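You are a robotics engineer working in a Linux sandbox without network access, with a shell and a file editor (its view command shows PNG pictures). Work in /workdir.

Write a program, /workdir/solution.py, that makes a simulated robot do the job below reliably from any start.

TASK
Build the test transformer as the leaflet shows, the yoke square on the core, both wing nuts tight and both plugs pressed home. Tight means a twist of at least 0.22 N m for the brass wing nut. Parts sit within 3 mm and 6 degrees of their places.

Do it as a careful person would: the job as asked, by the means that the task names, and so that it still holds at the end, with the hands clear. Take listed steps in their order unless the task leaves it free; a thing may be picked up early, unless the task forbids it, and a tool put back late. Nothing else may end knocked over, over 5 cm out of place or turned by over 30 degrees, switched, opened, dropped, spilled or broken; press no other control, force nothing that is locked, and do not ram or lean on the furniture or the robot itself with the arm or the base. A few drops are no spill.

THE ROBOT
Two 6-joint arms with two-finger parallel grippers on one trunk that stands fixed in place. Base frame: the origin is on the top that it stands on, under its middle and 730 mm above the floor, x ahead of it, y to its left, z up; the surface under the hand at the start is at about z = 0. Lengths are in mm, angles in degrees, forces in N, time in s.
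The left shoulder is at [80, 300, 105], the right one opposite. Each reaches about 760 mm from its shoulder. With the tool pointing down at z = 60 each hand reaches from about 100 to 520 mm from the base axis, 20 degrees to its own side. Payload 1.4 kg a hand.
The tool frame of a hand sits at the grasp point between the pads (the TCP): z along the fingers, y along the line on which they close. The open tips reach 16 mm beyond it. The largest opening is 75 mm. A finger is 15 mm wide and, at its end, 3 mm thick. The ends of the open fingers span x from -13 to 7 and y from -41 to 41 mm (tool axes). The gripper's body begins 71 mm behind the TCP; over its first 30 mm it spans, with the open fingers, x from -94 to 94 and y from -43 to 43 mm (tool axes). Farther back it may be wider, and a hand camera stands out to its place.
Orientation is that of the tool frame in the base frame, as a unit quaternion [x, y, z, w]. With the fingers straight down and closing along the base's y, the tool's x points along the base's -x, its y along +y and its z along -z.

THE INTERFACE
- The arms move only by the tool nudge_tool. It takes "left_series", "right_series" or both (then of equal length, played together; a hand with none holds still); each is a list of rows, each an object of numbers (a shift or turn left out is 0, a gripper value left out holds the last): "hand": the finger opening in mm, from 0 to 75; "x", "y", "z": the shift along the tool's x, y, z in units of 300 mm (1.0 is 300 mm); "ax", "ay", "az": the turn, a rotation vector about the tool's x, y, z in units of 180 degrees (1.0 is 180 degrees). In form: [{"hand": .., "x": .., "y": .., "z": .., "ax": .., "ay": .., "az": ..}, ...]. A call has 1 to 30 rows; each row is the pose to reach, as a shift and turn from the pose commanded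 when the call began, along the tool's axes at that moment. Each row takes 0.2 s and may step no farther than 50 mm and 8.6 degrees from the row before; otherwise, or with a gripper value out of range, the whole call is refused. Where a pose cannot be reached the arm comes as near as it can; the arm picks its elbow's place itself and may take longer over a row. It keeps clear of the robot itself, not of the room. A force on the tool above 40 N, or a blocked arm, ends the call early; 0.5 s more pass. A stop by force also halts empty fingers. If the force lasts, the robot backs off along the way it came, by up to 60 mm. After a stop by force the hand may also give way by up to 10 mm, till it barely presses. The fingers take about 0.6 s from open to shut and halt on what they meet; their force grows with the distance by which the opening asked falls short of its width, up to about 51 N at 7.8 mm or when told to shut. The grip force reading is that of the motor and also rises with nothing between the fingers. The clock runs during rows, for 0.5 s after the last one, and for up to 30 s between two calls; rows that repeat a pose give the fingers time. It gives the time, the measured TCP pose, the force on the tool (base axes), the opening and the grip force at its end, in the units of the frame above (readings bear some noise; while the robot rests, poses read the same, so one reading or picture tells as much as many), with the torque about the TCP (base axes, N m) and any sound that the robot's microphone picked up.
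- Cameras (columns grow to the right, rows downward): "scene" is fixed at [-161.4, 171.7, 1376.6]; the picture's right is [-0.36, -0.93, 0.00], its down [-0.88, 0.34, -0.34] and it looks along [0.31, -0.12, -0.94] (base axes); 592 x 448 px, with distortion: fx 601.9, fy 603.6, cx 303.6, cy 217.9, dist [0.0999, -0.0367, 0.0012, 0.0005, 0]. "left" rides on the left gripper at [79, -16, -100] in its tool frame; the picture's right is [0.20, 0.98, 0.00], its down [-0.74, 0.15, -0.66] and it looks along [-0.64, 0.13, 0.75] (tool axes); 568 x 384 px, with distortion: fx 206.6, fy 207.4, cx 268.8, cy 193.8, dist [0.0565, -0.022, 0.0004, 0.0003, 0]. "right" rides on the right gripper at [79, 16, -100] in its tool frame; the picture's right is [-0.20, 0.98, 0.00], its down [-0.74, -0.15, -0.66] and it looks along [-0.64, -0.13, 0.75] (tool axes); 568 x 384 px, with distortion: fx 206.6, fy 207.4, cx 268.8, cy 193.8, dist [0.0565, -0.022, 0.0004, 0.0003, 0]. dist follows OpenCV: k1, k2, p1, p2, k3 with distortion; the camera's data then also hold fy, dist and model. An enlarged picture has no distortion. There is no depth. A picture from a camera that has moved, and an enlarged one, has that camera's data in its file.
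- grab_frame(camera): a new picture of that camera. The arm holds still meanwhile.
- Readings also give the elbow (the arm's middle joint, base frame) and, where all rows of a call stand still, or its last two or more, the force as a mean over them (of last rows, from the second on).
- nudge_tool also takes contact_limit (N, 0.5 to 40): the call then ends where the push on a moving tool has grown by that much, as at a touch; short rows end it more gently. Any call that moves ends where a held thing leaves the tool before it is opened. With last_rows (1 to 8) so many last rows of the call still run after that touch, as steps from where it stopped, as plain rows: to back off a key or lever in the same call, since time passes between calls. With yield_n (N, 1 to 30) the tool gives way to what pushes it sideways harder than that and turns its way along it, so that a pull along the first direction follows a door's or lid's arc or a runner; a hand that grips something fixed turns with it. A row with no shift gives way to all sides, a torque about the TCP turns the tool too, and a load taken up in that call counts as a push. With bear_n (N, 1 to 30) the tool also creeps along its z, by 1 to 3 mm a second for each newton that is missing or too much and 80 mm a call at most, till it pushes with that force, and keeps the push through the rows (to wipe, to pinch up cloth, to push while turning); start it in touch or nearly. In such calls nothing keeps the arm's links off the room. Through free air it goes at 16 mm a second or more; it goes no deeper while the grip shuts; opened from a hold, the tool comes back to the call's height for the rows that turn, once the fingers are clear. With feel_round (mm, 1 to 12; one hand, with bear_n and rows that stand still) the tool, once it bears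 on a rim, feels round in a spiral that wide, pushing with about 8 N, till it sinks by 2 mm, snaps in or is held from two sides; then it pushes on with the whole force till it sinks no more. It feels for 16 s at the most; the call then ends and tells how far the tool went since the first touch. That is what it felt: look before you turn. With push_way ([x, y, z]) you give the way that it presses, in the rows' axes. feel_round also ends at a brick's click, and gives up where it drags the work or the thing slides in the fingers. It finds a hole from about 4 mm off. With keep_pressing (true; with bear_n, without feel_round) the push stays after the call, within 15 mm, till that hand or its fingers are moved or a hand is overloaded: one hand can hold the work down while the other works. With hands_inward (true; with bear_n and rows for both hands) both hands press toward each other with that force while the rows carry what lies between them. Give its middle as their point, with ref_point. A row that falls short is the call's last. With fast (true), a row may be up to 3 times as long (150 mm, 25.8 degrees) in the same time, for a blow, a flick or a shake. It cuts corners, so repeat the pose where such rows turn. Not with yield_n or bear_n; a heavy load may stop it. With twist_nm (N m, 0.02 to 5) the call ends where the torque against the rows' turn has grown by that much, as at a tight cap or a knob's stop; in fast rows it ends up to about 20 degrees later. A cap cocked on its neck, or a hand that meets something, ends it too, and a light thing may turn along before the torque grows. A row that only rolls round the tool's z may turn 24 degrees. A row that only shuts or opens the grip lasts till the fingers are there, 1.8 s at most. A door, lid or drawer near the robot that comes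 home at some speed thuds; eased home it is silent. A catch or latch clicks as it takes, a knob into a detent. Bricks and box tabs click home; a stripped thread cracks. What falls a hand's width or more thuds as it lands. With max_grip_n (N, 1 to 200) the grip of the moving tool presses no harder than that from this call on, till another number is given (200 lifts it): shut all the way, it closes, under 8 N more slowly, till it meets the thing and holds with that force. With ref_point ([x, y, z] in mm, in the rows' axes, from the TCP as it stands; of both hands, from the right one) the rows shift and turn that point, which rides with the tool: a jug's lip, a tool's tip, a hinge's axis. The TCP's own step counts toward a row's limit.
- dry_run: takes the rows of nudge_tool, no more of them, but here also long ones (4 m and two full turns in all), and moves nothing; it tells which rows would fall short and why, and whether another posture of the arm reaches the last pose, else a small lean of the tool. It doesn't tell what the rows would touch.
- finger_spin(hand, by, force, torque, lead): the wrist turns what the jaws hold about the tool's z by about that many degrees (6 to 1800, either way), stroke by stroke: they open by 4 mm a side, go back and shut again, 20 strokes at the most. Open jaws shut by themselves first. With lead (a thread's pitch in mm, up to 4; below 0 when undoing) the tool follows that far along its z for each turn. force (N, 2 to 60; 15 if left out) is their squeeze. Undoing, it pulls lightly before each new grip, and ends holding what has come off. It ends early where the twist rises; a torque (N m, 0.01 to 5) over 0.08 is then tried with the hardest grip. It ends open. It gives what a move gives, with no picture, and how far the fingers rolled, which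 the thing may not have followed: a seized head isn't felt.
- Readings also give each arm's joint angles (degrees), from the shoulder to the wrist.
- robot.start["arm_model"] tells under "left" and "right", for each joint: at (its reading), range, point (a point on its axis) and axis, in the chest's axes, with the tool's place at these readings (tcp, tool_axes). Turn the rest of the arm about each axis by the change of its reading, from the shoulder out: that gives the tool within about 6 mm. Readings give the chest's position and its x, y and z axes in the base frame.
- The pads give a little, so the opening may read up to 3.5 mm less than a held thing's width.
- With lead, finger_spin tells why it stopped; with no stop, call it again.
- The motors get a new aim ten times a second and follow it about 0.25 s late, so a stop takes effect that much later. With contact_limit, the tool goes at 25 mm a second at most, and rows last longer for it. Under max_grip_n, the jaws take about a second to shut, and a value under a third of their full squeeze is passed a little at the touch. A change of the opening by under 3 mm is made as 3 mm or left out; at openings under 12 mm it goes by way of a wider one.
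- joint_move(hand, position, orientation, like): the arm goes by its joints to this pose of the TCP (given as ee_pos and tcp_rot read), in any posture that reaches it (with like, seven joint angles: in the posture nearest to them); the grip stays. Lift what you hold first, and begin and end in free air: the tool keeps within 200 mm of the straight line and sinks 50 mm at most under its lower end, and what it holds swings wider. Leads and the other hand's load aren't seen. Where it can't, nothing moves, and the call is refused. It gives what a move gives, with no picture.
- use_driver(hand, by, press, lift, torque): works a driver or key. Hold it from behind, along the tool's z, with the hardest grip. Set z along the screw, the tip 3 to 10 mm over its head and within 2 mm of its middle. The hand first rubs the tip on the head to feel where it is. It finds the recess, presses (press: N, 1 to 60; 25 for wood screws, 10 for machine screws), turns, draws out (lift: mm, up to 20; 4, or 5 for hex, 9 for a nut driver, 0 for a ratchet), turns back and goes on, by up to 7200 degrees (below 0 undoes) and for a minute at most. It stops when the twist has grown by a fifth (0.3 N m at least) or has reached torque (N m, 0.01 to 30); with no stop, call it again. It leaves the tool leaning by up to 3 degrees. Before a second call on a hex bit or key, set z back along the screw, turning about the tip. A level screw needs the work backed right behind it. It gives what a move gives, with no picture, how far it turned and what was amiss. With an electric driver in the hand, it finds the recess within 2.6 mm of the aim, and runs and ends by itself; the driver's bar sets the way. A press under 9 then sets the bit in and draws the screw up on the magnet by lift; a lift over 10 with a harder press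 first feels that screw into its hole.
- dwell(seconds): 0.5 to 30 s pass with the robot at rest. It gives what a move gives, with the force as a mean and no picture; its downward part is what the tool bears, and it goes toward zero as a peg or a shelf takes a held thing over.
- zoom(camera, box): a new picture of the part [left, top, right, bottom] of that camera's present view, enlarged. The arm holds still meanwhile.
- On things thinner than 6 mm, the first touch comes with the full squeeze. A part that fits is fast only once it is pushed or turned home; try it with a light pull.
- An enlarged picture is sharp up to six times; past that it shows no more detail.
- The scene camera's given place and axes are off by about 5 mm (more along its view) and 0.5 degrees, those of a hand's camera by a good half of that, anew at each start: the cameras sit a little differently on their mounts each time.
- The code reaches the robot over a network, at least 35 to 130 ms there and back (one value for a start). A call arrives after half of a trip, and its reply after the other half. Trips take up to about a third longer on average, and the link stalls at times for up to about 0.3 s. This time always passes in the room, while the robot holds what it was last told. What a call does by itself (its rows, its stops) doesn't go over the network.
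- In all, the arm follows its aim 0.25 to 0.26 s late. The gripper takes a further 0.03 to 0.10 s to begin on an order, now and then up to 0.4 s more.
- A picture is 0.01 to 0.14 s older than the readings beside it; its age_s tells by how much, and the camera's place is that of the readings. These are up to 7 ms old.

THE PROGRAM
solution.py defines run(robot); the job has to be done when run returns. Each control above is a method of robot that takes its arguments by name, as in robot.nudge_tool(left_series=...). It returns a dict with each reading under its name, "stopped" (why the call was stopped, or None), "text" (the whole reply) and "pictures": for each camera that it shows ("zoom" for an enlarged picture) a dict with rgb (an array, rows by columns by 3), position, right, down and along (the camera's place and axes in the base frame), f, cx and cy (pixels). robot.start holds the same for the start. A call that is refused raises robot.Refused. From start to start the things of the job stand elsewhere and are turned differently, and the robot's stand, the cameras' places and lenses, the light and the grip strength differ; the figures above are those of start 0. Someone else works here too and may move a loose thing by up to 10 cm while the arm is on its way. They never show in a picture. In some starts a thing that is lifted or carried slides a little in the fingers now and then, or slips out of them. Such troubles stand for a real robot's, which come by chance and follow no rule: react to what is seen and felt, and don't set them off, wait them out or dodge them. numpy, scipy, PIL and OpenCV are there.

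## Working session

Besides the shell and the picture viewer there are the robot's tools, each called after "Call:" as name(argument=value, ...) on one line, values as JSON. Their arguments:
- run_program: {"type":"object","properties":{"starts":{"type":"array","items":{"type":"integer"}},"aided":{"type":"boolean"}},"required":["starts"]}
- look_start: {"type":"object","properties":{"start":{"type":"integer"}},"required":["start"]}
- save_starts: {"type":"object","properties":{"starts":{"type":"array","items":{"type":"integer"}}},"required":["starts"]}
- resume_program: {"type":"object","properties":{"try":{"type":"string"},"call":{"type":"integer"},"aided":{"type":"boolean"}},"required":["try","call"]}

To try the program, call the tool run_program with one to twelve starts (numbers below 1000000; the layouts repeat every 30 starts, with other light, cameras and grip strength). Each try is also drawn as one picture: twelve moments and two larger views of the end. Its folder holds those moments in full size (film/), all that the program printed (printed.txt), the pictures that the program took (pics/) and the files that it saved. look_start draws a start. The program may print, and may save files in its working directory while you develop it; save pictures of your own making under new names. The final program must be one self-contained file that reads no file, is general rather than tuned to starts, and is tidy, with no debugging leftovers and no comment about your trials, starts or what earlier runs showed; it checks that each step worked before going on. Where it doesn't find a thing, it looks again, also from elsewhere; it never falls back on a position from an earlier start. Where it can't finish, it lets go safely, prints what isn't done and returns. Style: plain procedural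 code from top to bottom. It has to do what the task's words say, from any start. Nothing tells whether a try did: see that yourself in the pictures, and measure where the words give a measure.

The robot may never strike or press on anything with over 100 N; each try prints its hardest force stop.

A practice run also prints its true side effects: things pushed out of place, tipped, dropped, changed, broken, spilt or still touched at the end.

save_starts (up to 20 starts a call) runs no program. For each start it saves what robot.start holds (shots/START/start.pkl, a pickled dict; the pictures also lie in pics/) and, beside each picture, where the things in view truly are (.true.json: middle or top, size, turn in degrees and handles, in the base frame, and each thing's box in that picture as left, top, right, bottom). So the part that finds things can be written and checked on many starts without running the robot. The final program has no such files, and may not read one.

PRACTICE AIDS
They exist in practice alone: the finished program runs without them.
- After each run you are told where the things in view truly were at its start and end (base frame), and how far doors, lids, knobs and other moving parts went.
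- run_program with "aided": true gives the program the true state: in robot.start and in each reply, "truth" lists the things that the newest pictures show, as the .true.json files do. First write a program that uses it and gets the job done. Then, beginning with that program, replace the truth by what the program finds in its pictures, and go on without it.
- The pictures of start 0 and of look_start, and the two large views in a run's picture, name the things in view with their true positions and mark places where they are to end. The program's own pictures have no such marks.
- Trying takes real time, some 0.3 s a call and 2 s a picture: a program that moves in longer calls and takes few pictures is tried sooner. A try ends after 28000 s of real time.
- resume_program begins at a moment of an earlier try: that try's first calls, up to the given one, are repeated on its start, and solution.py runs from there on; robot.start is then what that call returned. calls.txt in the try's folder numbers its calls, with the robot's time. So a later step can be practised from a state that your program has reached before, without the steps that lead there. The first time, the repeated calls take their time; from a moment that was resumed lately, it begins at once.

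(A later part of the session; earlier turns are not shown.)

```bash
cd /workdir && cat src/20_fit.py src/25_paint.py src/30_arm.py
```

```text
# ---------------------------------------------------------------- fitting models to pictures

def to_pixels(picture, points):
    """Where points of the camera's frame show in an enlarged picture."""
    return points[..., :2] / np.maximum(points[..., 2:], 1.0) * picture["f"] + picture["middle"]


def in_picture(picture, pixels, rim=3):
    height, width = picture["image"].shape[:2]
    return (pixels > rim).all(-1) & (pixels < (width - 1 - rim, height - 1 - rim)).all(-1)


def sample(image, pixels):
    flat = pixels.reshape(len(pixels), -1, 2).astype(np.float32)
    values = cv2.remap(image, flat, None, cv2.INTER_LINEAR, borderMode=cv2.BORDER_REPLICATE)
    return values.reshape(pixels.shape[:-1] + image.shape[2:])


def cast(points, shape, pose, growth=0.0):
    """Follows the rays to points of the camera's frame: the share of the way to the first solid, and which."""
    shares, hits = np.full(len(points), np.inf), np.full(len(points), -1)
    rays, eye = unit(points), inv(pose)[:3, 3]
    for k, (centre, radius) in enumerate(zip(apply(pose, shape["middles"]), norm(shape["halves"] + growth))):
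        near = np.flatnonzero(centre @ centre - (rays @ centre) ** 2 < radius ** 2)
        if len(near):
            faces = shape["faces"][k]
            slope = points[near] @ (pose[:3, :3] @ faces[:, :3].T)
            cross = (growth - faces[:, :3] @ eye - faces[:, 3]) / np.where(np.abs(slope) < 1e-9, 1e-9, slope)
            enter = np.where(slope < 0, cross, 0).max(1)
            first = enter < np.minimum(np.where(slope >= 0, cross, np.inf).min(1), shares[near])
            shares[near[first]], hits[near[first]] = enter[first], k
    return shares, hits


def hidden(points, screens):
    """Which points of the camera's frame lie behind one of the screens: (model, pose, growth)."""
    behind = np.zeros(len(points), bool)
    for shape, pose, growth in screens:
        behind |= cast(points, shape, pose, growth)[0] < 1
    return behind


def seen_edges(shape, pose, picture, screens, gap=5.0, most=500):
    """The samples of a model's edges that show in the picture, about gap pixels apart."""
    edges = shape["edges"]
    sight = inv(pose)[:3, 3] - edges[:, :3]
    front1, front2 = (sight * edges[:, 6:9]).sum(1) >= 0, (sight * edges[:, 9:12]).sum(1) >= 0
    edges = edges[np.where(edges[:, 13] > 0, front1 | front2, front1 != front2)]
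    points = apply(pose, edges[:, :3])
    pixels = to_pixels(picture, points)
    length = norm(to_pixels(picture, points + edges[:, 3:6] @ pose[:3, :3].T) - pixels) * edges[:, 12]
    length *= in_picture(picture, pixels) & (points[:, 2] > 10)
    steps = np.floor(np.cumsum(length) / max(gap, length.sum() / (1.5 * most)))
    keep = np.flatnonzero(np.diff(steps, prepend=0) > 0)
    return edges[keep[~hidden(points[keep], [(shape, pose, -0.12), *screens])]]


def project_edges(edges, pose, picture):
    """The samples' pixels and the normals of the edges there."""
    points = apply(pose, edges[:, :3])
    pixels = to_pixels(picture, points)
    way = unit(to_pixels(picture, points + 0.1 * edges[:, 3:6] @ pose[:3, :3].T) - pixels)
    return pixels, way[:, ::-1] * (-1, 1)


def find_steps(picture, pixels, normals, reach):
    """The three clearest steps in colour across each sample: their offsets and their weights."""
    offsets = np.arange(-reach - 2, reach + 3, dtype=float)
    line = pixels[:, None] + offsets[:, None] * normals[:, None]
    sideways = normals[:, None, ::-1] * (-1.5, 1.5)
    profile = sum(sample(picture["image"], line + k * sideways) for k in (-1, 0, 1)) / 3
    step = norm(profile[:, 2:] - profile[:, :-2]) / 2
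    a, b, c = step[:, :-2], step[:, 1:-1], step[:, 2:]
    peak = np.where((b >= a) & (b > c) & (b > picture["grain"]), b, 0)
    place = offsets[2:-2] + 0.5 * (a - c) / np.minimum(a - 2 * b + c, -1e-6)
    best = np.argsort(-peak, axis=1)[:, :3]
    peak, place = np.take_along_axis(peak, best, 1), np.take_along_axis(place, best, 1)
    return np.where(peak > 0, place, 1e3), peak / (peak + 3 * picture["grain"]) * np.sqrt(peak / (peak[:, :1] + 1e-6))


def edge_jacobian(edges, pose, picture, normals):
    """How the samples move across their edges as the model shifts and turns in its own frame."""
    points = apply(pose, edges[:, :3])
    slope = np.c_[normals, -(normals * points[:, :2]).sum(1) / points[:, 2]] * (picture["f"] / points[:, 2:])
    slope = slope @ pose[:3, :3]
    return np.c_[slope, np.radians(np.cross(edges[:, :3], slope))]


def refine(shape, pose, pictures, screens, doubt, reaches=(8, 5, 3, 2), prior=None):
    """Fits the pose of a model in the camera's frame; doubt is the covariance of the prior pose.

    Gives the pose, the share of the visible edges that were met, their number, and what the
    pictures tell about the pose as an information matrix.
    """
    prior, stiffness = pose if prior is None else prior, np.linalg.inv(doubt)
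    fit = {"pose": pose, "met": 0.0, "count": 0, "information": np.zeros((6, 6))}
    for reach in reaches:
        views = []
        for picture in pictures:
            edges = seen_edges(shape, pose, picture, screens)
            if len(edges) > 5:
                pixels, normals = project_edges(edges, pose, picture)
                views.append((picture, edges, pixels, normals, *find_steps(picture, pixels, normals, reach)))
        if not views:
            break
        for width in (0.6 * reach, 0.45 * reach, 0.35 * reach, 0.3 * reach):
            rows, misses, weights = [], [], []
            for picture, edges, pixels, normals, place, clear in views:
                miss = place - ((to_pixels(picture, apply(pose, edges[:, :3])) - pixels) * normals).sum(1)[:, None]
                weight = clear / (1 + (miss / width) ** 2) ** 2
                best = np.arange(len(edges)), weight.argmax(1)
                rows.append(edge_jacobian(edges, pose, picture, normals))
                misses.append(miss[best])
                weights.append(weight[best])
            rows, misses, weights = np.vstack(rows), np.concatenate(misses), np.concatenate(weights)
            information = rows.T @ (rows * weights[:, None]) / max(width, 1.0) ** 2 / 2
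            pull = rows.T @ (weights * misses) / max(width, 1.0) ** 2 / 2 + stiffness @ to_six(inv(pose) @ prior)
            pose = pose @ from_six(np.linalg.solve(information + stiffness, pull))
        fit = {"pose": pose, "met": np.mean(np.abs(misses) < 1.0), "count": len(misses), "information": information}
    return fit


def prepare(shot):
    """An enlarged picture, made ready for fitting."""
    image = cv2.GaussianBlur(shot["rgb"].astype(np.float32), (0, 0), 0.8)
    grain = np.median(norm(image[::4, 2::4] - image[::4, :-2:4][:, :image[:, 2::4].shape[1]])) / 2
    return {"image": image, "f": shot["f"], "middle": np.array([shot["cx"], shot["cy"]]), "grain": 1.2 + 1.5 * grain}


# ---------------------------------------------------------------- finding things by their paints

def swatch(shape, pose, across=18):
    """Points that show on a model in the camera's frame, with their solids; -1 for those just around it."""
    growth = 1.5 + 0.04 * np.ptp(shape["corners"], axis=0).min()
    corners = apply(pose, shape["corners"] + growth * np.sign(shape["corners"] - shape["corners"].mean(0)))
    middle, size, angle = cv2.minAreaRect((corners[:, :2] / corners[:, 2:]).astype(np.float32))
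    step = np.sqrt(size[0] * size[1]) / across
    grid = np.stack(np.meshgrid(*[np.arange(step / 2, s, step) - s / 2 for s in size]), -1).reshape(-1, 2)
    rays = np.c_[grid @ turn("z", -angle)[:2, :2] + middle, np.ones(len(grid))]
    shares, solids = cast(rays, shape, pose)
    shares[solids < 0] = cast(rays[solids < 0], shape, pose, growth)[0]
    hit = np.isfinite(shares)
    return apply(inv(pose), rays[hit] * shares[hit, None]), solids[hit]


def tints(picture):
    """A picture's colours against the mat's: log of red by green, blue by green and brightness."""
    if "tints" not in picture:
        logs = np.log(picture["image"][::2, ::2] + 6)
        tint = np.dstack([logs[..., 0] - logs[..., 1], logs[..., 2] - logs[..., 1], logs.max(-1)])
        mat = (np.abs(tint[..., :2] - (-0.3, 0.15)) < (0.2, 0.17)).all(-1) & (tint[..., 2] > 4.3)
        picture["tints"] = tint - (np.median(tint[mat], axis=0) if mat.mean() > 0.03 else (-0.3, 0.15, 5.1))
    return picture["tints"]


# ---------------------------------------------------------------- the arms' kinematics

SHOULDER = {"left": shift(60, 300, 105), "right": shift(60, -300, 105)}
LINKS = [(shift(), "z"), (shift(20), "y"), (shift(0, 0, 264), "y"), (shift(245, 0, 60), "y"),
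         (shift(74), "z"), (shift(35.3), "x")]
FLANGE = shift(131, 0, -44) @ turn("y", 90)
LOWEST, HIGHEST = np.array([-125, -60, -88, -88, -88, -118]), np.array([125, 118, 80, 88, 88, 118])
DOWN = turn("y", 180)


def chain(base, joints):
    """The frames of the six joints and of the tool."""
    frames = [base]
    for (link, axis), angle in zip(LINKS, joints):
        frames.append(frames[-1] @ link @ turn(axis, angle))
    return frames[1:] + [frames[-1] @ FLANGE]


def solve(base, poses):
    """The joint angles for one tool pose or many; NaN where it is out of reach."""
    wrist = inv(base) @ poses @ inv(LINKS[5][0] @ FLANGE)
    x, y, z = wrist[..., 0, 3], wrist[..., 1, 3], wrist[..., 2, 3]
    yaw = np.arctan2(y, x)
    ahead = np.cos(yaw) * wrist[..., 0, 0] + np.sin(yaw) * wrist[..., 1, 0]
    across = [np.cos(yaw) * wrist[..., 1, k] - np.sin(yaw) * wrist[..., 0, k] for k in range(3)]
    pitch = np.arctan2(-wrist[..., 2, 0], ahead)
    out, up = np.hypot(x, y) - 20 - 74 * np.cos(pitch), z + 74 * np.sin(pitch)
    span = np.hypot(out, up)
    with np.errstate(invalid="ignore"):
        upper = np.arctan2(out, up) - np.arccos((264 ** 2 + span ** 2 - 245 ** 2 - 60 ** 2) / (2 * 264 * span))
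    fore = np.arctan2(60, 245) - np.arctan2(up - 264 * np.cos(upper), out - 264 * np.sin(upper))
    return np.degrees(np.stack([yaw, upper, fore - upper, pitch - fore, np.arcsin(np.clip(across[0], -1, 1)),
                                np.arctan2(-across[2], across[1])], -1))


def leeway(joints):
    """The degrees left to the nearest joint limit."""
    return np.nan_to_num(np.minimum(joints - LOWEST, HIGHEST - joints).min(-1), nan=-99)


def pointing(heading, tilt=0.0, lean=0.0):
    """A tool that points down, tilted toward this heading, which is away from its camera."""
    return turn("z", heading) @ turn("y", -tilt) @ turn("x", lean) @ DOWN


# ---------------------------------------------------------------- calibration
# The unknowns: for each arm the error of its base (6), its joints (6) and its tool (6),
# and then the stand's x, y and turn.

FIRST = {"left": 0, "right": 18}
MAT = 10.0
ARM_DOUBT = [7, 4, 3, 0.5, 0.9, 0.5] + [0.5, 0.7, 0.7, 2.5, 2, 2] + [2, 2, 2, 0.4, 0.4, 0.4]
READING_DOUBT = spread(0.5, 0.5, 0.5, 0.15, 0.15, 0.15)


def true_chain(side, joints):
    error = S["errors"][FIRST[side]:]
    frames = chain(SHOULDER[side] @ from_six(error[:6]), joints + error[6:12])
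    return frames[:6] + [frames[6] @ from_six(error[12:18])]


def tool_at(side, joints=None):
    """Where the tool truly is at these readings of the joints, or at the present ones."""
    return true_chain(side, S[side]["joints"] if joints is None else joints)[6]


def camera_at(side, joints=None):
    return tool_at(side, joints) @ S[side]["mount"]


def joints_for(side, poses):
    """The readings at which the tool truly has these poses."""
    error = S["errors"][FIRST[side]:]
    return solve(SHOULDER[side] @ from_six(error[:6]), poses @ inv(from_six(error[12:18]))) - error[6:12]


def stand_pose():
    return shift(*S["errors"][36:38]) @ turn("z", S["errors"][38])


def error_slopes(side, joints, pose):
    """How a thing that the camera sees at this pose seems to move, in its own frame, with the unknowns."""
    frames, back, first = true_chain(side, joints), inv(pose), FIRST[side]
    slopes = np.zeros((6, 39))
    slopes[:, first:first + 6] = carry(back @ SHOULDER[side])
    for k, (_, axis) in enumerate(LINKS):
        slopes[:, first + 6 + k] = carry(back @ frames[k])[:, 3 + "xyz".index(axis)]
    slopes[:, first + 12:first + 18] = carry(back @ frames[6])
    return slopes


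def reading_doubt(side, joints, pose):
    lever = carry(inv(pose) @ camera_at(side, joints))
    return lever @ READING_DOUBT @ lever.T


def sight_doubt(side, joints, pose):
    """How unsure it is where a thing of the stand's frame shows to the camera."""
    slopes = error_slopes(side, joints, pose)
    slopes[:, 36:] = -carry(inv(pose) @ stand_pose())[:, [0, 1, 5]]
    return slopes @ S["error doubt"] @ slopes.T + reading_doubt(side, joints, pose)


def calibrate():
    """Fits the unknowns to all sightings: of the stand, and of things that lie level on the mat."""
    stiffness = np.linalg.inv(spread(*ARM_DOUBT, *ARM_DOUBT, 1e4, 1e4, 30))
    for _ in range(3):
        matrix, pull = stiffness.copy(), -stiffness @ S["errors"]
        for side, joints, seen, doubt, height in S["sightings"]:
            pose = camera_at(side, joints) @ seen
            slopes, doubt = error_slopes(side, joints, pose), doubt + reading_doubt(side, joints, pose)
            if height is None:
                miss, rows = to_six(inv(stand_pose()) @ pose), slice(0, 6)
                slopes[[0, 1, 5], [36, 37, 38]] = -1
            else:
                miss, rows = to_six(inv(level(pose, height)) @ pose), slice(2, 5)
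            slopes, miss, weight = slopes[rows], miss[rows], np.linalg.inv(doubt[rows, rows])
            weight /= 1 + miss @ weight @ miss / 30 * (len(S["sightings"]) > 8)
            matrix += slopes.T @ weight @ slopes
            pull -= slopes.T @ weight @ miss
        S["error doubt"] = np.linalg.inv(matrix)
        S["errors"] = S["errors"] + S["error doubt"] @ pull


def level(pose, height):
    return shift(*pose[:2, 3], height) @ turn("z", bearing(pose[:2, 0]))
```

```bash
cd /workdir && cat src/40_room.py src/50_move.py src/60_look.py
```

```text
# ---------------------------------------------------------------- keeping clear of things

# A finger from its tip on: z, the x of its back edge, its thickness.
FINGER = np.array([(16, -5, 3), (-12, -29, 9.5), (-32, -49, 16), (-45, -75, 21), (-52, -93, 23), (-60, -93, 24)])
# Round the stand: the table, the board, and the strip behind it with the basket and the leaflet.
ROOM = model(fill=[("any", block((-900, 900), (-900, 900), (-90, 0))), ("any", block((-145, 185), (-440, 440), (-90, MAT))),
                   ("any", block((192, 900), (-900, 900), (0, 160))), ("any", block((270, 900), (-900, 900), (0, 280)))])
TRUNK = model(fill=[("any", block((-45, 45), (-45, 45), (0, 800)))]
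              + [("any", block((15, 105), (y - 50, y + 50), (0, 150))) for y in (-300, 300)])
FOREARM = model(fill=[("any", block((-40, 290), (-45, 45), (-40, 110)))])
WRIST = model(fill=[("any", block((-95, 100), (-65, 65), (-250, 16)))])


@lru_cache(maxsize=None)
def hand_model(opening):
    """The hand as it hides things from its camera."""
    solids = [block((-94, 10), (-43, 43), (-85, -57))]
    for s in (1, -1):
        for rows in zip(FINGER, FINGER[1:]):
            solids.append(np.array([(x, s * (opening / 2 + y), z) for z, back, thick in rows
                                    for x in (back, 6.5) for y in (0, thick)]))
    return model(fill=[("any", p) for p in solids])


@lru_cache(maxsize=None)
def hand_balls(side, opening):
    """Balls (x, y, z, radius) that cover the hand, with more to spare the farther they are from the tips."""
    balls = []
    for z in (16, 13, 9, 4, -2, -9, -17, -26, -35, -44, -52, -60):
        back, thick = (np.interp(-z, -FINGER[:, 0], FINGER[:, k]) for k in (1, 2))
        spare = 0.04 * (16 - z)
        balls += [(x, s * (opening / 2 + y), z, spare) for s in (1, -1) for y in (spare, thick)
                  for x in np.linspace(back, 6, 3 + int((16 - z) / 9))]
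    balls += [(x, y, -71, 17) for x in np.linspace(-80, -4, 6) for y in np.linspace(-30, 30, 5)]
    balls += [(-44, 0, z, 36) for z in (-100, -125, -150)]
    camera = np.array([86, -18 if side == "left" else 18, -107])
    balls += [(*p, 11) for p in np.linspace((-15, 0, -125), camera, 10)] + [(*camera, 24)]
    return np.array(balls, float)


def held_balls(shape, grip):
    """Points on a held part, in the tool's frame."""
    edges = shape["edges"]
    points = edges[::max(1, len(edges) // 150), :3]
    return np.c_[apply(grip, points), np.zeros(len(points))]


def arm_balls(side, joints):
    frames = true_chain(side, joints)
    points = [frames[k][:3, 3] for k in (3, 4, 5)] + list(apply(frames[2], [(x, 0, 40) for x in (0, 60, 120, 180)]))
    return np.c_[points, np.full(len(points), 48.0)]


def obstacles(side, without=()):
    """All that an arm has to keep clear of: (model, the inverse of its pose)."""
    other = true_chain(other_side(side), S[other_side(side)]["joints"])
    found = [(ROOM, stand_pose()), (SHAPES["stand"], stand_pose()), (FOREARM, other[2]), (WRIST, other[6])]
    found += [(part["shape"], part["pose"]) for name, part in S["parts"].items()
              if part["pose"] is not None and name not in without]
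    return [(shape, inv(pose)) for shape, pose in found]


def other_side(side):
    return "right" if side == "left" else "left"


def gap(balls, pose, things, most=25.0):
    """The least distance between balls in the frame of a pose and these obstacles."""
    for shape, back in things:
        points = apply(back @ pose, balls[:, :3])
        reach = (balls[:, 3] + max(most, 0))[:, None]
        near = ((points > shape["corners"][0] - reach) & (points < shape["corners"][-1] + reach)).all(1)
        if near.any():
            beyond = np.abs(points[near, None] - shape["middles"]) - shape["halves"]
            distance = norm(np.maximum(beyond, 0)) + np.minimum(beyond.max(-1), 0)
            most = min(most, (distance.min(1) - balls[near, 3]).min())
    return most


def arm_gap(side, joints, balls, things):
    links = arm_balls(side, joints)
    return min(gap(balls, tool_at(side, joints), things), gap(links, EYE, things), gap(links[:3], EYE, [(TRUNK, EYE)]))


def moving_balls(side, opening=None):
    """The hand with what it holds."""
    arm = S[side]
    balls = hand_balls(side, round(arm["opening"] if opening is None else opening))
    if arm["holds"]:
        balls = np.vstack([balls, held_balls(S["parts"][arm["holds"]]["shape"], arm["grip"])])
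    return balls


def strides(a, b, millimetres, degrees):
    """How many steps of that size the tool needs between two sets of joint angles."""
    poses = [chain(EYE, q)[6] for q in np.linspace(a, b, 7)]
    return 6 * max((np.array(apart(p, q)) / (millimetres, degrees)).max() for p, q in zip(poses, poses[1:]))


def find_way(side, goal, opening=None):
    """Joint angles to pass on a free way to the goal: straight, or raised and drawn in as little as will do."""
    start, balls, things = S[side]["joints"], moving_balls(side, opening), obstacles(side)
    spare = [min(12, arm_gap(side, q, balls, things) - 1.5) for q in (start, goal)]
    known = {}

    def free(a, b):
        if (key := (*a, *b)) not in known:
            count = int(strides(a, b, 14, 5)) + 2
            first, last = (s if q is end else 12 for s, q, end in zip(spare, (a, b), (start, goal)))
            known[key] = all(arm_gap(side, a + (b - a) * k / count, balls, things)
                             >= min(12, first + 2 * k - 2, last + 2 * (count - k) - 2)
                             for k in sorted(range(1, count + 1), key=lambda k: k % 4))
        return known[key]

    detours = [(0, 0), (7, 0), (14, 0), (14, 8), (22, 0), (24, 14), (32, 0), (36, 14), (45, 5)]
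    for pair in sorted(((a, b) for a in detours for b in detours), key=lambda pair: np.sum(pair)):
        vias = [np.clip(q + (0, -up, inward, 0, 0, 0), LOWEST, HIGHEST)
                for q, (up, inward) in zip((start, goal), pair) if up]
        way = [start, *vias, goal]
        if all(free(a, b) for a, b in zip(way, way[1:])):
            return way[1:]
    return None


# ---------------------------------------------------------------- moving

def note_readings(reply):
    for side in SIDES:
        pose = shift(*reply[side + "_ee_pos"])
        pose[:3, :3] = Rotation.from_quat(reply[side + "_tcp_rot"]).as_matrix()
        S[side].update(joints=solve(SHOULDER[side], pose), reading=pose, width=reply[side + "_grip_width"],
                       force=np.array(reply[side + "_ft_force"]), moment=np.array(reply[side + "_moment"]))


def send(side, aims, opening=None, **options):
    """Plays joint aims as rows. Tells why the robot stopped early, if it did."""
    arm = S[side]
    if opening is not None:
        arm["opening"] = opening
    for first in range(0, len(aims), 30):
        back, rows = inv(chain(SHOULDER[side], arm["aim"])[6]), []
        for aim in aims[first:first + 30]:
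            six = to_six(back @ chain(SHOULDER[side], aim)[6]) / (300, 300, 300, 180, 180, 180)
            rows.append(dict(zip(("x", "y", "z", "ax", "ay", "az"), six.tolist())))
            if opening is not None:
                rows[-1]["hand"] = float(opening)
        reply = S["robot"].nudge_tool(**{side + "_series": rows}, **options)
        note_readings(reply)
        arm["aim"] = arm["joints"] if reply["stopped"] else aim
        if reply["stopped"]:
            return reply["stopped"]
    return None


def rows_along(way, millimetres=44.0, degrees=7.8):
    """Joint aims along a way, in steps no longer than that, which begin and end gently."""
    aims, legs = [], list(zip(way, way[1:]))
    for k, (a, b) in enumerate(legs):
        length = strides(a, b, millimetres, degrees)
        head, tail = [0.5] * (k == 0), [0.5, 0.15] * (k == len(legs) - 1)
        steps = np.array(head + [1.0] * max(int(np.ceil(length - sum(head + tail))), not head + tail) + tail)
        aims += [a + (b - a) * share for share in np.cumsum(steps) / steps.sum()]
    return aims


def travel(side, goal, opening=None):
    """Takes the arm round all that is known to the goal's joint angles. Tells whether it got there."""
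    arm = S[side]
    way = find_way(side, goal, opening)
    if way is None:
        return False
    pace = 32.0 if arm["holds"] else 44.0
    return not send(side, rows_along([arm["aim"], *way], pace) + [goal], opening)


# ---------------------------------------------------------------- taking pictures

def camera_pose(shot):
    pose = shift(*shot["position"])
    pose[:3, :3] = Rotation.from_matrix(np.array([shot["right"], shot["down"], shot["along"]]).T).as_matrix()
    return pose


def enlarge(side, points):
    """An enlarged picture that shows these points of the camera's frame."""
    lens = S[side]["lens"]
    size = np.array(lens["rgb"].shape[1::-1])
    flat = points[:, :2] / np.maximum(points[:, 2:], 10)
    flat *= 1 + lens["dist"][0] * np.minimum(norm(flat), 1)[:, None] ** 2 * 0.7
    pixels = np.clip(flat * lens["f"] + (lens["cx"], lens["cy"]), 0, size)
    half = size / 2 * np.clip((np.ptp(pixels, axis=0) / size).max(), 1 / 6, 1)
    middle = np.clip((pixels.min(0) + pixels.max(0)) / 2, half, size - half)
    box = np.round(np.r_[middle - half, middle + half]).astype(int).tolist()
    shot = S["robot"].zoom(camera=side, box=box)["pictures"]["zoom"]
    S[side]["joints"] = solve(SHOULDER[side], camera_pose(shot) @ inv(S[side]["read mount"]))
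    return prepare(shot)


def around(centre, radius):
    """Points round a place, for framing it."""
    return centre + radius * np.vstack([np.eye(3), -np.eye(3)])


def screens_for(side, without=()):
    """What may hide things from a hand's camera, in its frame."""
    arm, back = S[side], inv(camera_at(side))
    screens = [(hand_model(round(arm["width"])), inv(arm["mount"]), 1.5)]
    screens += [(part["shape"], back @ part["pose"], 0.3) for name, part in S["parts"].items()
                if part["pose"] is not None and name not in without]
    if arm["holds"] and arm["holds"] not in without:
        screens.append((S["parts"][arm["holds"]]["shape"], inv(arm["mount"]) @ arm["grip"], 0.7))
    if "stand" not in without:
        screens.append((SHAPES["stand"], back @ stand_pose(), 0.3))
    return screens


def viewpoints(side, target, distances, way=(0, 0, -1)):
    """Joint angles from which the camera has the target clear of the fingers, best first.

    Best is to look along the given way from the first distance, with little travel.
    """
    arm = S[side]
    heading = bearing(target - SHOULDER[side][:3, 3])
    turns = np.array([pointing(heading + h, t) for h in range(-120, 121, 20) for t in range(-30, 61, 6)])
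    poses, costs = [], []
    for rank, distance in enumerate(distances):
        for above in (16, 23, 30):
            sight = turn("x", above)[:3, 2] * distance
            tools = turns.copy()
            tools[:, :3, 3] = target - turns[:, :3, :3] @ apply(arm["mount"], sight)
            slant = np.degrees(np.arccos(np.clip(turns[:, :3, :3] @ arm["mount"][:3, :3] @ unit(sight) @ way, -1, 1)))
            poses.append(tools)
            costs.append(np.maximum(slant, 12) + 8 * rank)
    joints = joints_for(side, np.vstack(poses))
    costs = np.concatenate(costs) + 0.15 * np.abs(joints - arm["joints"]).max(1)
    balls, things = moving_balls(side), obstacles(side)
    usable = np.flatnonzero(leeway(joints) > 1)
    for k in usable[np.argsort(costs[usable])]:
        tool = tool_at(side, joints[k])
        if apply(tool, balls[:, :3])[:, 2].min() > S["headroom"] and arm_gap(side, joints[k], balls, things) > 18:
            yield joints[k]


def go_and_see(side, target, distances, way=(0, 0, -1)):
    """Brings the camera to where it sees the target well."""
    for _, joints in zip(range(4), viewpoints(side, np.asarray(target, float), distances, way)):
        if travel(side, joints):
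            return True
    return False


def begin(robot):
    S.clear()
    S.update(robot=robot, errors=np.r_[np.zeros(36), 320, 0, 0], sightings=[], parts={}, headroom=180,
             left={}, right={})
    S["error doubt"] = spread(*ARM_DOUBT, *ARM_DOUBT, 60, 80, 10)
    note_readings(robot.start)
    for side in SIDES:
        arm, lens = S[side], robot.start["pictures"][side]
        mount = inv(arm["reading"]) @ camera_pose(lens)
        arm.update({"aim": arm["joints"], "opening": arm["width"], "holds": None, "grip": None, "lens": lens,
                    "read mount": mount, "mount": mount})
```

```bash
cd /workdir && cat w/dev.py w/logger.py w/e3.py w/fake.py w/gather.py; ls runs/008_start1 runs/008_start1/pics | head -70
```

```text
import os
os.environ['OMP_NUM_THREADS']=os.environ['OPENBLAS_NUM_THREADS']='1'
import glob,json,pickle,sys
import numpy as np
from PIL import Image
np.set_printoptions(precision=2,suppress=True,linewidth=170)
for f in sorted(glob.glob('/workdir/src/*.py')): exec(compile(open(f).read(),f,'exec'))
def cam_of(j):
    T=np.eye(4);R=np.array([j['right'],j['down'],j['along']]).T
    u,_,v=np.linalg.svd(R);T[:3,:3]=u@v;T[:3,3]=j['position'];return T
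def load(f):
    j=json.load(open(f[:-4]+'.json'));j['rgb']=np.array(Image.open(f).convert('RGB'))
    if 'dist' in j:
        K=np.array([[j['f'],0,j['cx']],[0,j['fy'],j['cy']],[0,0,1]]);K2=K.copy();K2[1,1]=j['f']
        j['rgb']=cv2.undistort(j['rgb'],K,np.array(j['dist']),None,K2)
    p=prepare(j);p['cam']=cam_of(j);p['rgb']=j['rgb'];p['file']=f
    return p
def overlay(pic,items,screens=(),scale=2,gap=4):
    im=cv2.resize(pic['rgb'],None,fx=scale,fy=scale,interpolation=cv2.INTER_CUBIC)
    for k,(shape,pose) in enumerate(items):
        others=[(s,p,-0.12) for j,(s,p) in enumerate(items) if j!=k]
        e=seen_edges(shape,pose,pic,[*screens,*others],gap=gap,most=3000)
        if not len(e): continue
        px,n=project_edges(e,pose,pic)
        pl,cl=find_steps(pic,px,n,2)
        ok=np.abs(pl).min(1)<1
        for u,o in zip(px,ok):
            cv2.circle(im,tuple(((u+.5)*scale*8-4).astype(int)),8,(0,255,0) if o else (255,0,255),-1,cv2.LINE_AA,3)
    return im
def tile(ims,cols,out):
    h=max(i.shape[0] for i in ims);w=max(i.shape[1] for i in ims)
    S_=np.zeros((h*((len(ims)+cols-1)//cols),w*cols,3),np.uint8)
    for k,i in enumerate(ims): S_[k//cols*h:k//cols*h+i.shape[0],k%cols*w:k%cols*w+i.shape[1]]=i
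    Image.fromarray(S_).save(out)
def ray(pic,u,cam=None):
    cam=pic['cam'] if cam is None else cam
    return cam[:3,3],cam[:3,:3]@np.r_[(np.array(u)-pic['middle'])/pic['f'],1]
def on_z(pic,u,z,cam=None):
    o,d=ray(pic,u,cam);return o+d*(z-o[2])/d[2]
def on_axis(pic,u,k,val,cam=None):
    o,d=ray(pic,u,cam);return o+d*(val-o[k])/d[k]
def tcp_of(r,side):
    T=shift(*r[side+'_ee_pos']);T[:3,:3]=Rotation.from_quat(r[side+'_tcp_rot']).as_matrix();return T
def zooms(run):
    L=pickle.load(open(run+'/log.pkl','rb'));last=None;Z=[]
    fs=sorted(glob.glob(run+'/pics/*zoom.png'))
    for e in L:
        if 'left_ee_pos' in e[2]: last=e[2]
        if e[0]=='zoom': Z.append((fs[len(Z)],e[1]['camera'],last))
    return Z
def rough_hand(w):
    B=[]
    for s in(1,-1):
        h=w/2
        B.append(np.array([(6,h,16),(-5,h,16),(6,h+3,16),(-5,h+3,16),(6,h,-60),(6,h+24,-60),(-75,h,-60),(-75,h+24,-60)])*(1,s,1))
    B.append(block((-94,10),(-62,62),(-85,-57)))
    return model(fill=B)
def fit_dims(build,names,x0,views,rounds=4,verbose=True,fixed=(),reach=3):
    """views: list of dict(pic,pose,screens,doubt). ICP-like joint fit of dims and poses."""
    from scipy.spatial import cKDTree
    x=np.array(x0,float);free=[i for i,n in enumerate(names) if n not in fixed]
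    for it in range(rounds):
        m=build(*x);ms=[]
        for i in free:
            y=x.copy();y[i]+=.1;ms.append(build(*y))
        H=np.eye(len(free))*1.;g=np.zeros(len(free))
        mets=[]
        for v in views:
            pic=v['pic'];f=refine(m,v['pose'],[pic],v['screens'],v['doubt'],reaches=(reach+1,reach,2));v['pose']=f['pose'];mets.append(f['met'])
            e=seen_edges(m,v['pose'],pic,v['screens'],gap=3,most=1500)
            if len(e)<10: continue
            px,n=project_edges(e,v['pose'],pic);pl,cl=find_steps(pic,px,n,reach)
            w=cl/(1+(pl/(reach*.4))**2)**2;b=np.arange(len(e)),w.argmax(1);w=w[b];r=np.where(w>1e-4,pl[b],0)
            Jp=edge_jacobian(e,v['pose'],pic,n);Jd=[]
            for m2 in ms:
                E=m2['edges'];key=lambda E:np.c_[E[:,:3],3*np.abs(E[:,3:6]),3*(E[:,6:9]+E[:,9:12])]
                _,k=cKDTree(key(E)).query(key(e));d=E[k,:3]-e[:,:3];d-=E[k,3:6]*(d*E[k,3:6]).sum(1)[:,None]
                d[norm(d)>.4]=0
                Jd.append((Jp[:,:3]*d).sum(1)/.1)
            Jd=np.array(Jd).T
            A=Jp.T@(Jp*w[:,None])+2*np.linalg.inv(v['doubt']);Bm=Jp.T@(Jd*w[:,None])
            H+=Jd.T@(Jd*w[:,None])-Bm.T@np.linalg.solve(A,Bm);g+=Jd.T@(w*r)-Bm.T@np.linalg.solve(A,Jp.T@(w*r))
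        x[free]+=np.linalg.solve(H,g)
        if verbose and it>=rounds-2: print('met %.2f'%np.mean(mets),' '.join('%s=%.2f'%a for a in zip(names,x)))
    print('sd',' '.join('%s=%.2f'%(names[i],s) for i,s in zip(free,np.sqrt(np.diag(np.linalg.inv(H))))))
    return x
def multi(shape,pose,pic,screens,doubt,n=25,seed=0,reaches=(20,12,8,5,3,2)):
    rng=np.random.default_rng(seed);best=None
    for k in range(n):
        p=pose@from_six(rng.multivariate_normal(np.zeros(6),doubt)*(k>0)*.7)
        f=refine(shape,p,[pic],screens,doubt,reaches=reaches,prior=pose)
        if best is None or f['met']>best['met']: best=f
    return best
def shots(run):
    """[(file, side, tag, log entry, last reply)]"""
    L=pickle.load(open(run+'/log.pkl','rb'));fs=sorted(glob.glob(run+'/pics/*zoom.png'));Z=[];last=None
    for e in L:
        if 'left_ee_pos' in e['reply']: last=e['reply']
        if e['name']=='zoom': Z.append((fs[len(Z)],e['args']['camera'],e['tag'],e,last))
    return Z
def truth(n):
    th={}
    for cam in('scene','right','left'):
        for t in json.load(open(f'/workdir/shots/{n%30}/pics/000_{cam}.true.json'))['things']: th[t['name'],tuple(t['centre'])]=t
    return list(th.values())
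def offset(n):
    t=[t for t in truth(n) if t['name']=='insulating plate'][0];return np.array(t['centre'][:2])-(280,335)
def start_of(n): return pickle.load(open(f'/workdir/shots/{n}/start.pkl','rb'))

# ---- development logging
import pickle, time, types, traceback
LOG = []
def logged(robot):
    out = types.SimpleNamespace(start=robot.start, Refused=robot.Refused)
    def wrap_(name):
        def f(**k):
            t = time.time(); c = time.process_time()
            r = getattr(robot, name)(**k)
            LOG.append(dict(name=name, args=k, reply={a: b for a, b in r.items() if a != 'pictures'},
                            pics={c: {a: b for a, b in p.items() if a != 'rgb'} for c, p in r.get('pictures', {}).items()},
                            real=time.time() - t, cpu=c, aim={s: S[s].get('aim') for s in SIDES if s in S}, tag=S.get('tag')))
            return r
        return f
    for n in ('nudge_tool', 'zoom', 'grab_frame', 'dwell', 'joint_move', 'dry_run', 'finger_spin'):
        setattr(out, n, wrap_(n))
    return out
def save_log():
    pickle.dump(LOG, open('log.pkl', 'wb'))
np.set_printoptions(precision=2, suppress=True, linewidth=170)
def run(robot):
    begin(logged(robot))
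    try:
        th={t['name']:t for t in robot.start['truth']}
        red=[t for t in robot.start['truth'] if t['name'] in('clamp bar','insulating plate')][0]
        off=np.array(red['centre'])[:2]-([455,270] if red['name']=='clamp bar' else [280,335])
        S['errors'][36:38]=off+(345,0)
        for side in SIDES:
            S['tag']='fingers'
            enlarge(side,apply(inv(S[side]['mount']),block((-8,8),(-48,48),(-10,20))))
        for side in SIDES:
            s=1 if side=='left' else -1
            S['headroom']=185
            for k,(tg,dist,way) in enumerate([((-20,0,50),(260,230,200),(.4,-.4*s,-.8)),((-20,0,50),(260,230,200),(.7,0,-.7)),((0,0,50),(260,230,200),(0,-.7*s,-.7))]):
                S['tag']='stand';tg=apply(stand_pose(),tg)
                ok=go_and_see(side,tg,dist,unit(np.array(way)))
                enlarge(side,around(apply(inv(camera_at(side)),tg),150))
                if k==0:
                    S['tag']='fingers'
                    for y in(-39,39): enlarge(side,apply(inv(S[side]['mount']),block((-8,8),(y-5,y+5),(0,20))))
            S['headroom']=95
            for x,y in[(-65,130),(100,130),(100,340),(-65,340)]:
                S['tag']='survey';tg=apply(stand_pose(),(x,s*y,10))
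                ok=go_and_see(side,tg,(290,250,215))
                if not ok: print('no view',side,x,y)
                enlarge(side,apply(inv(camera_at(side)),tg+block((-95,95),(-130,130),(0,0))))
            S['tag']='park'
            travel(side,np.array([s*35,-15,-5,85,0,0.]))
        import os
        try: n=int(os.getcwd().split('start')[-1])
        except: n=0
        variant=n%4;side='left' if off[1]>=0 else 'right';s=1 if side=='left' else -1
        base=stand_pose()@shift(-50,42*s,195)@pointing(0,30);rng=np.random.default_rng(n)
        S['tag']='go';travel(side,joints_for(side,base))
        for k in range(9):
            T=shift(*rng.uniform(-1.5,1.5,2))@base;q=joints_for(side,T);up=joints_for(side,shift(0,0,6)@T)-q
            if variant==0:
                b=np.where(joints_for(side,shift(0,0,6)@base)-joints_for(side,base)>-.05,1,-1)*np.maximum(np.abs(up),.9);rows=[q+b*a for a in(1,1,.75,.5,.3,.15,0,0)]
            if variant==1: rows=[q+up*a for a in(1,1,.75,.5,.3,.15,0,0)]
            if variant==2: rows=[q+np.array([.6,1,-1,1,1,1])*a for a in(.9,.9,-.7,-.7,.5,.5,-.35,-.35,.2,.2,0,0)]
            if variant==3: rows=[q,q]
            S['tag']='v%d set'%variant;send(side,rows)
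            c=lambda:enlarge(side,around(apply(inv(camera_at(side)),apply(stand_pose(),(-10,0,60))),130))
            c()
            if k==4:
                S['tag']='v%d dwell'%variant;note_readings(S['robot'].dwell(seconds=1));c()
            if variant<3:
                S['tag']='v%d down'%variant;send(side,[joints_for(side,shift(0,0,-d)@T) for d in(1,2,3,4,5,5)]);c()
    finally: save_log()
"""kinematic dry run of solution.py: no pictures"""
import sys,pickle,json,types,time,os
os.environ['OMP_NUM_THREADS']=os.environ['OPENBLAS_NUM_THREADS']='1'
import numpy as np
G={};exec(compile(open('/workdir/solution.py').read(),'solution.py','exec'),G);globals().update(G)
def fake(n):
    st=pickle.load(open(f'/workdir/shots/{n}/start.pkl','rb'));th={}
    for cam in('scene','right','left'):
        for t in json.load(open(f'/workdir/shots/{n}/pics/000_{cam}.true.json'))['things']: th[t['name'],tuple(t['centre'])]=t
    st['truth']=list(th.values());P={}
    for s in SIDES:
        P[s]=shift(*st[s+'_ee_pos']);P[s][:3,:3]=Rotation.from_quat(st[s+'_tcp_rot']).as_matrix()
    T=[0]
    def nudge_tool(**k):
        for s in SIDES:
            if s+'_series' in k:
                A=last=P[s]
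                for r in k[s+'_series']:
                    P[s]=A@from_six([r[a]*300 for a in'xyz']+[r['a'+a]*180 for a in'xyz']);d=apart(last,P[s]);assert d[0]<=50 and d[1]<=8.6,d;last=P[s];T[0]+=.2
        T[0]+=.7;r=dict(st,stopped=None,pictures={})
        for s in SIDES: r[s+'_ee_pos']=P[s][:3,3];r[s+'_tcp_rot']=Rotation.from_matrix(P[s][:3,:3]).as_quat()
        return r
    def zoom(camera,box):
        C=P[camera]@S[camera]['read mount'];print(camera,'t %.1f'%T[0],S.get('tag'),box,C[:3,3].round(),S[camera]['joints'].round())
        return dict(pictures=dict(zoom=dict(rgb=np.zeros((384,568,3),np.uint8),f=400,cx=200,cy=200,position=C[:3,3],right=C[:3,0],down=C[:3,1],along=C[:3,2])))
    return types.SimpleNamespace(start=st,dwell=lambda seconds:nudge_tool(),nudge_tool=nudge_tool,zoom=zoom,Refused=Exception)
os.chdir('/tmp')
for n in sys.argv[1:]:
    t=time.time();run(fake(n));print('cpu',time.time()-t)
import sys; sys.path.insert(0,'/workdir/w')
from dev import *
import types
KIND={'fibre spacer':'spacer','red coil':'red coil','blue coil':'blue coil','insulating plate':'plate','iron yoke':'yoke','clamp bar':'bar','brass wing nut':'nut','bridging plug':'bridging plug','lamp plug':'lamp plug'}
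out=[]
for n in (1,2,3,4,6,7,10,12,13,17,20,24):
    st=start_of(n);begin(types.SimpleNamespace(start=st));S['errors'][36:38]=offset(n)+(345,0);S['error doubt']=spread(*ARM_DOUBT,*ARM_DOUBT,.1,.1,.1)
    Z=shots(f'runs/008_start{n}');line=''
    for side in SIDES:
        pics=[load(z[0]) for z in Z if z[2]=='fingers' and z[1]==side];m=S[side]['mount']
        L=carry(m);f=refine(tips_model(75),inv(m),pics,[],L@spread(2,2,3,.1,.1,.1)@L.T,reaches=(50,30,18,10,6,4,3));S[side]['mount']=inv(f['pose'])
    for side in SIDES:
        zs=[z for z in Z if z[2]=='stand' and z[1]==side]
        for z in (zs[1],zs[0],zs[2]):
            p=load(z[0]);q=S[side]['joints']=solve(SHOULDER[side],p['cam']@inv(S[side]['read mount']))
            D=sight_doubt(side,q,stand_pose());scr=screens_for(side,['stand'])
            b=multi(SHAPES['stand'],inv(camera_at(side))@stand_pose(),p,scr,D*(1 if z is zs[1] else 2),n=40 if z is zs[1] else 4)
            line+=' %.2f'%b['met']
            if b['met']>.55:
                S['sightings'].append((side,q,b['pose'],np.linalg.inv(b['information']),None));calibrate()
                out.append(dict(n=n,file=z[0],kind='stand',pose=b['pose'],screens=scr,met=b['met']))
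    d=S['errors'][36:];W=stand_pose()@shift(*-(offset(n)+(345,0)))
    for z in Z:
        if z[2]!='survey': continue
        side=z[1];p=load(z[0]);S[side]['joints']=solve(SHOULDER[side],p['cam']@inv(S[side]['read mount']));scr=screens_for(side)
        things=[(KIND[t['name']],t) for t in truth(n) if t['name'] in KIND]+[('holder',dict(centre=[*(offset(n)+(370,-325)),18],yaw=-90,tilt=0))]
        for kind,t in things:
            sh=SHAPES[kind];best=None
            for flip in((90,-90) if t['tilt']>45 else (0,)):
              for roll in ((20,-20) if kind=='nut' and flip else (0,)):
                pose=inv(camera_at(side))@W@shift(*t['centre'])@turn('z',t['yaw']+90)@turn('y',flip)@turn('z',roll)@shift(*-sh['corners'].mean(0))
                c=apply(pose,sh['corners'])
                if not in_picture(p,to_pixels(p,c)).mean()>.7 or hidden(c,scr).mean()>.3: continue
                L=carry(inv(pose)@inv(camera_at(side))@shift(*apply(camera_at(side)@pose,sh['corners'].mean(0))))
                D=L@spread(4,4,1.5,*([5,5,8] if kind in('nut','lamp plug','bridging plug') else [1,1,2]))@L.T
                b=multi(sh,pose,p,scr,D,n=5,reaches=(12,8,5,3,2))
                if best is None or b['met']>best['met']: best=b
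            if best: out.append(dict(n=n,file=z[0],kind=kind,pose=best['pose'],screens=scr,met=best['met'],world=inv(W)@camera_at(side)@best['pose'],t=t))
    print(n,line,'|',' '.join('%s%.2f'%(o['kind'][0],o['met']) for o in out if o['n']==n and o['kind']!='stand'),flush=True)
pickle.dump(out,open('w/gather.pkl','wb'))
runs/008_start1:
calls.txt
film
film.png
log.pkl
pics
printed.txt
solution.py

runs/008_start1/pics:
000_left.json
000_left.png
000_right.json
000_right.png
000_scene.json
000_scene.png
001_zoom.json
001_zoom.png
002_zoom.json
002_zoom.png
004_zoom.json
004_zoom.png
005_zoom.json
005_zoom.png
006_zoom.json
006_zoom.png
009_zoom.json
009_zoom.png
011_zoom.json
011_zoom.png
014_zoom.json
014_zoom.png
016_zoom.json
016_zoom.png
018_zoom.json
018_zoom.png
021_zoom.json
021_zoom.png
025_zoom.json
025_zoom.png
026_zoom.json
026_zoom.png
027_zoom.json
027_zoom.png
030_zoom.json
030_zoom.png
032_zoom.json
032_zoom.png
035_zoom.json
035_zoom.png
037_zoom.json
037_zoom.png
039_zoom.json
039_zoom.png
042_zoom.json
042_zoom.png
048_zoom.json
048_zoom.png
050_zoom.json
050_zoom.png
052_zoom.json
052_zoom.png
055_zoom.json
055_zoom.png
057_zoom.json
057_zoom.png
059_zoom.json
059_zoom.png
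062_zoom.json
062_zoom.png
```

View /workdir/start0/pics/000_scene.png

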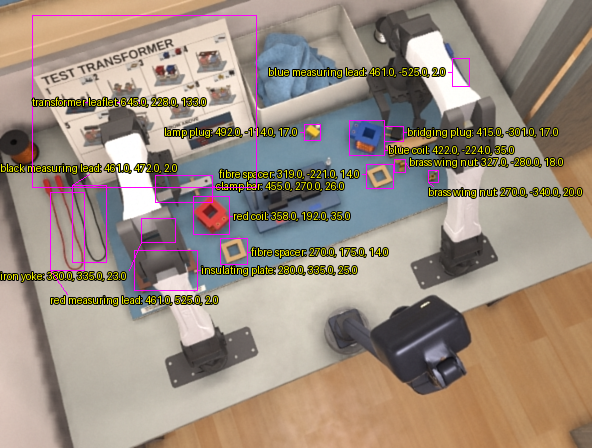

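```bash
cd /workdir && cat > w/t3.py <<'E'
import sys; sys.path.insert(0,'/workdir/w')
from dev import *
n=int(sys.argv[1]);Z=shots(f'runs/008_start{n}')
ims=[load(z[0])['rgb'] for z in Z if z[2]=='survey']+[load(z[0])['rgb'] for z in Z if z[2]=='stand'][1:2]
tile(ims,3,'w/a.png')
E
python3 w/t3.py 12; python3 - <<'E'
import sys; sys.path.insert(0,'/workdir/w')
from dev import *
for t in truth(12): print(t['name'],t['centre'],t['yaw'],t['tilt'])
print(offset(12))
E
```

```text
fibre spacer [258.0, 99.0, 14.0] -169.0 0
red coil [380.0, 124.0, 35.0] -65.0 0
fibre spacer [277.0, -313.0, 14.0] -113.0 0
blue coil [391.0, -323.0, 35.0] -92.0 0
insulating plate [280.0, 235.0, 25.0] -90.0 0
iron yoke [380.0, 235.0, 23.0] -86.0 0
clamp bar [455.0, 170.0, 26.0] -90.0 0
brass wing nut [429.0, -437.0, 18.0] -47.0 90
brass wing nut [270.0, -440.0, 20.0] -60.0 0
bridging plug [323.0, -380.0, 17.0] -66.0 90
lamp plug [423.0, -556.0, 12.0] -41.0 108Traceback (most recent call last):
  File "<stdin>", line 3, in <module>
KeyError: 'yaw'
```

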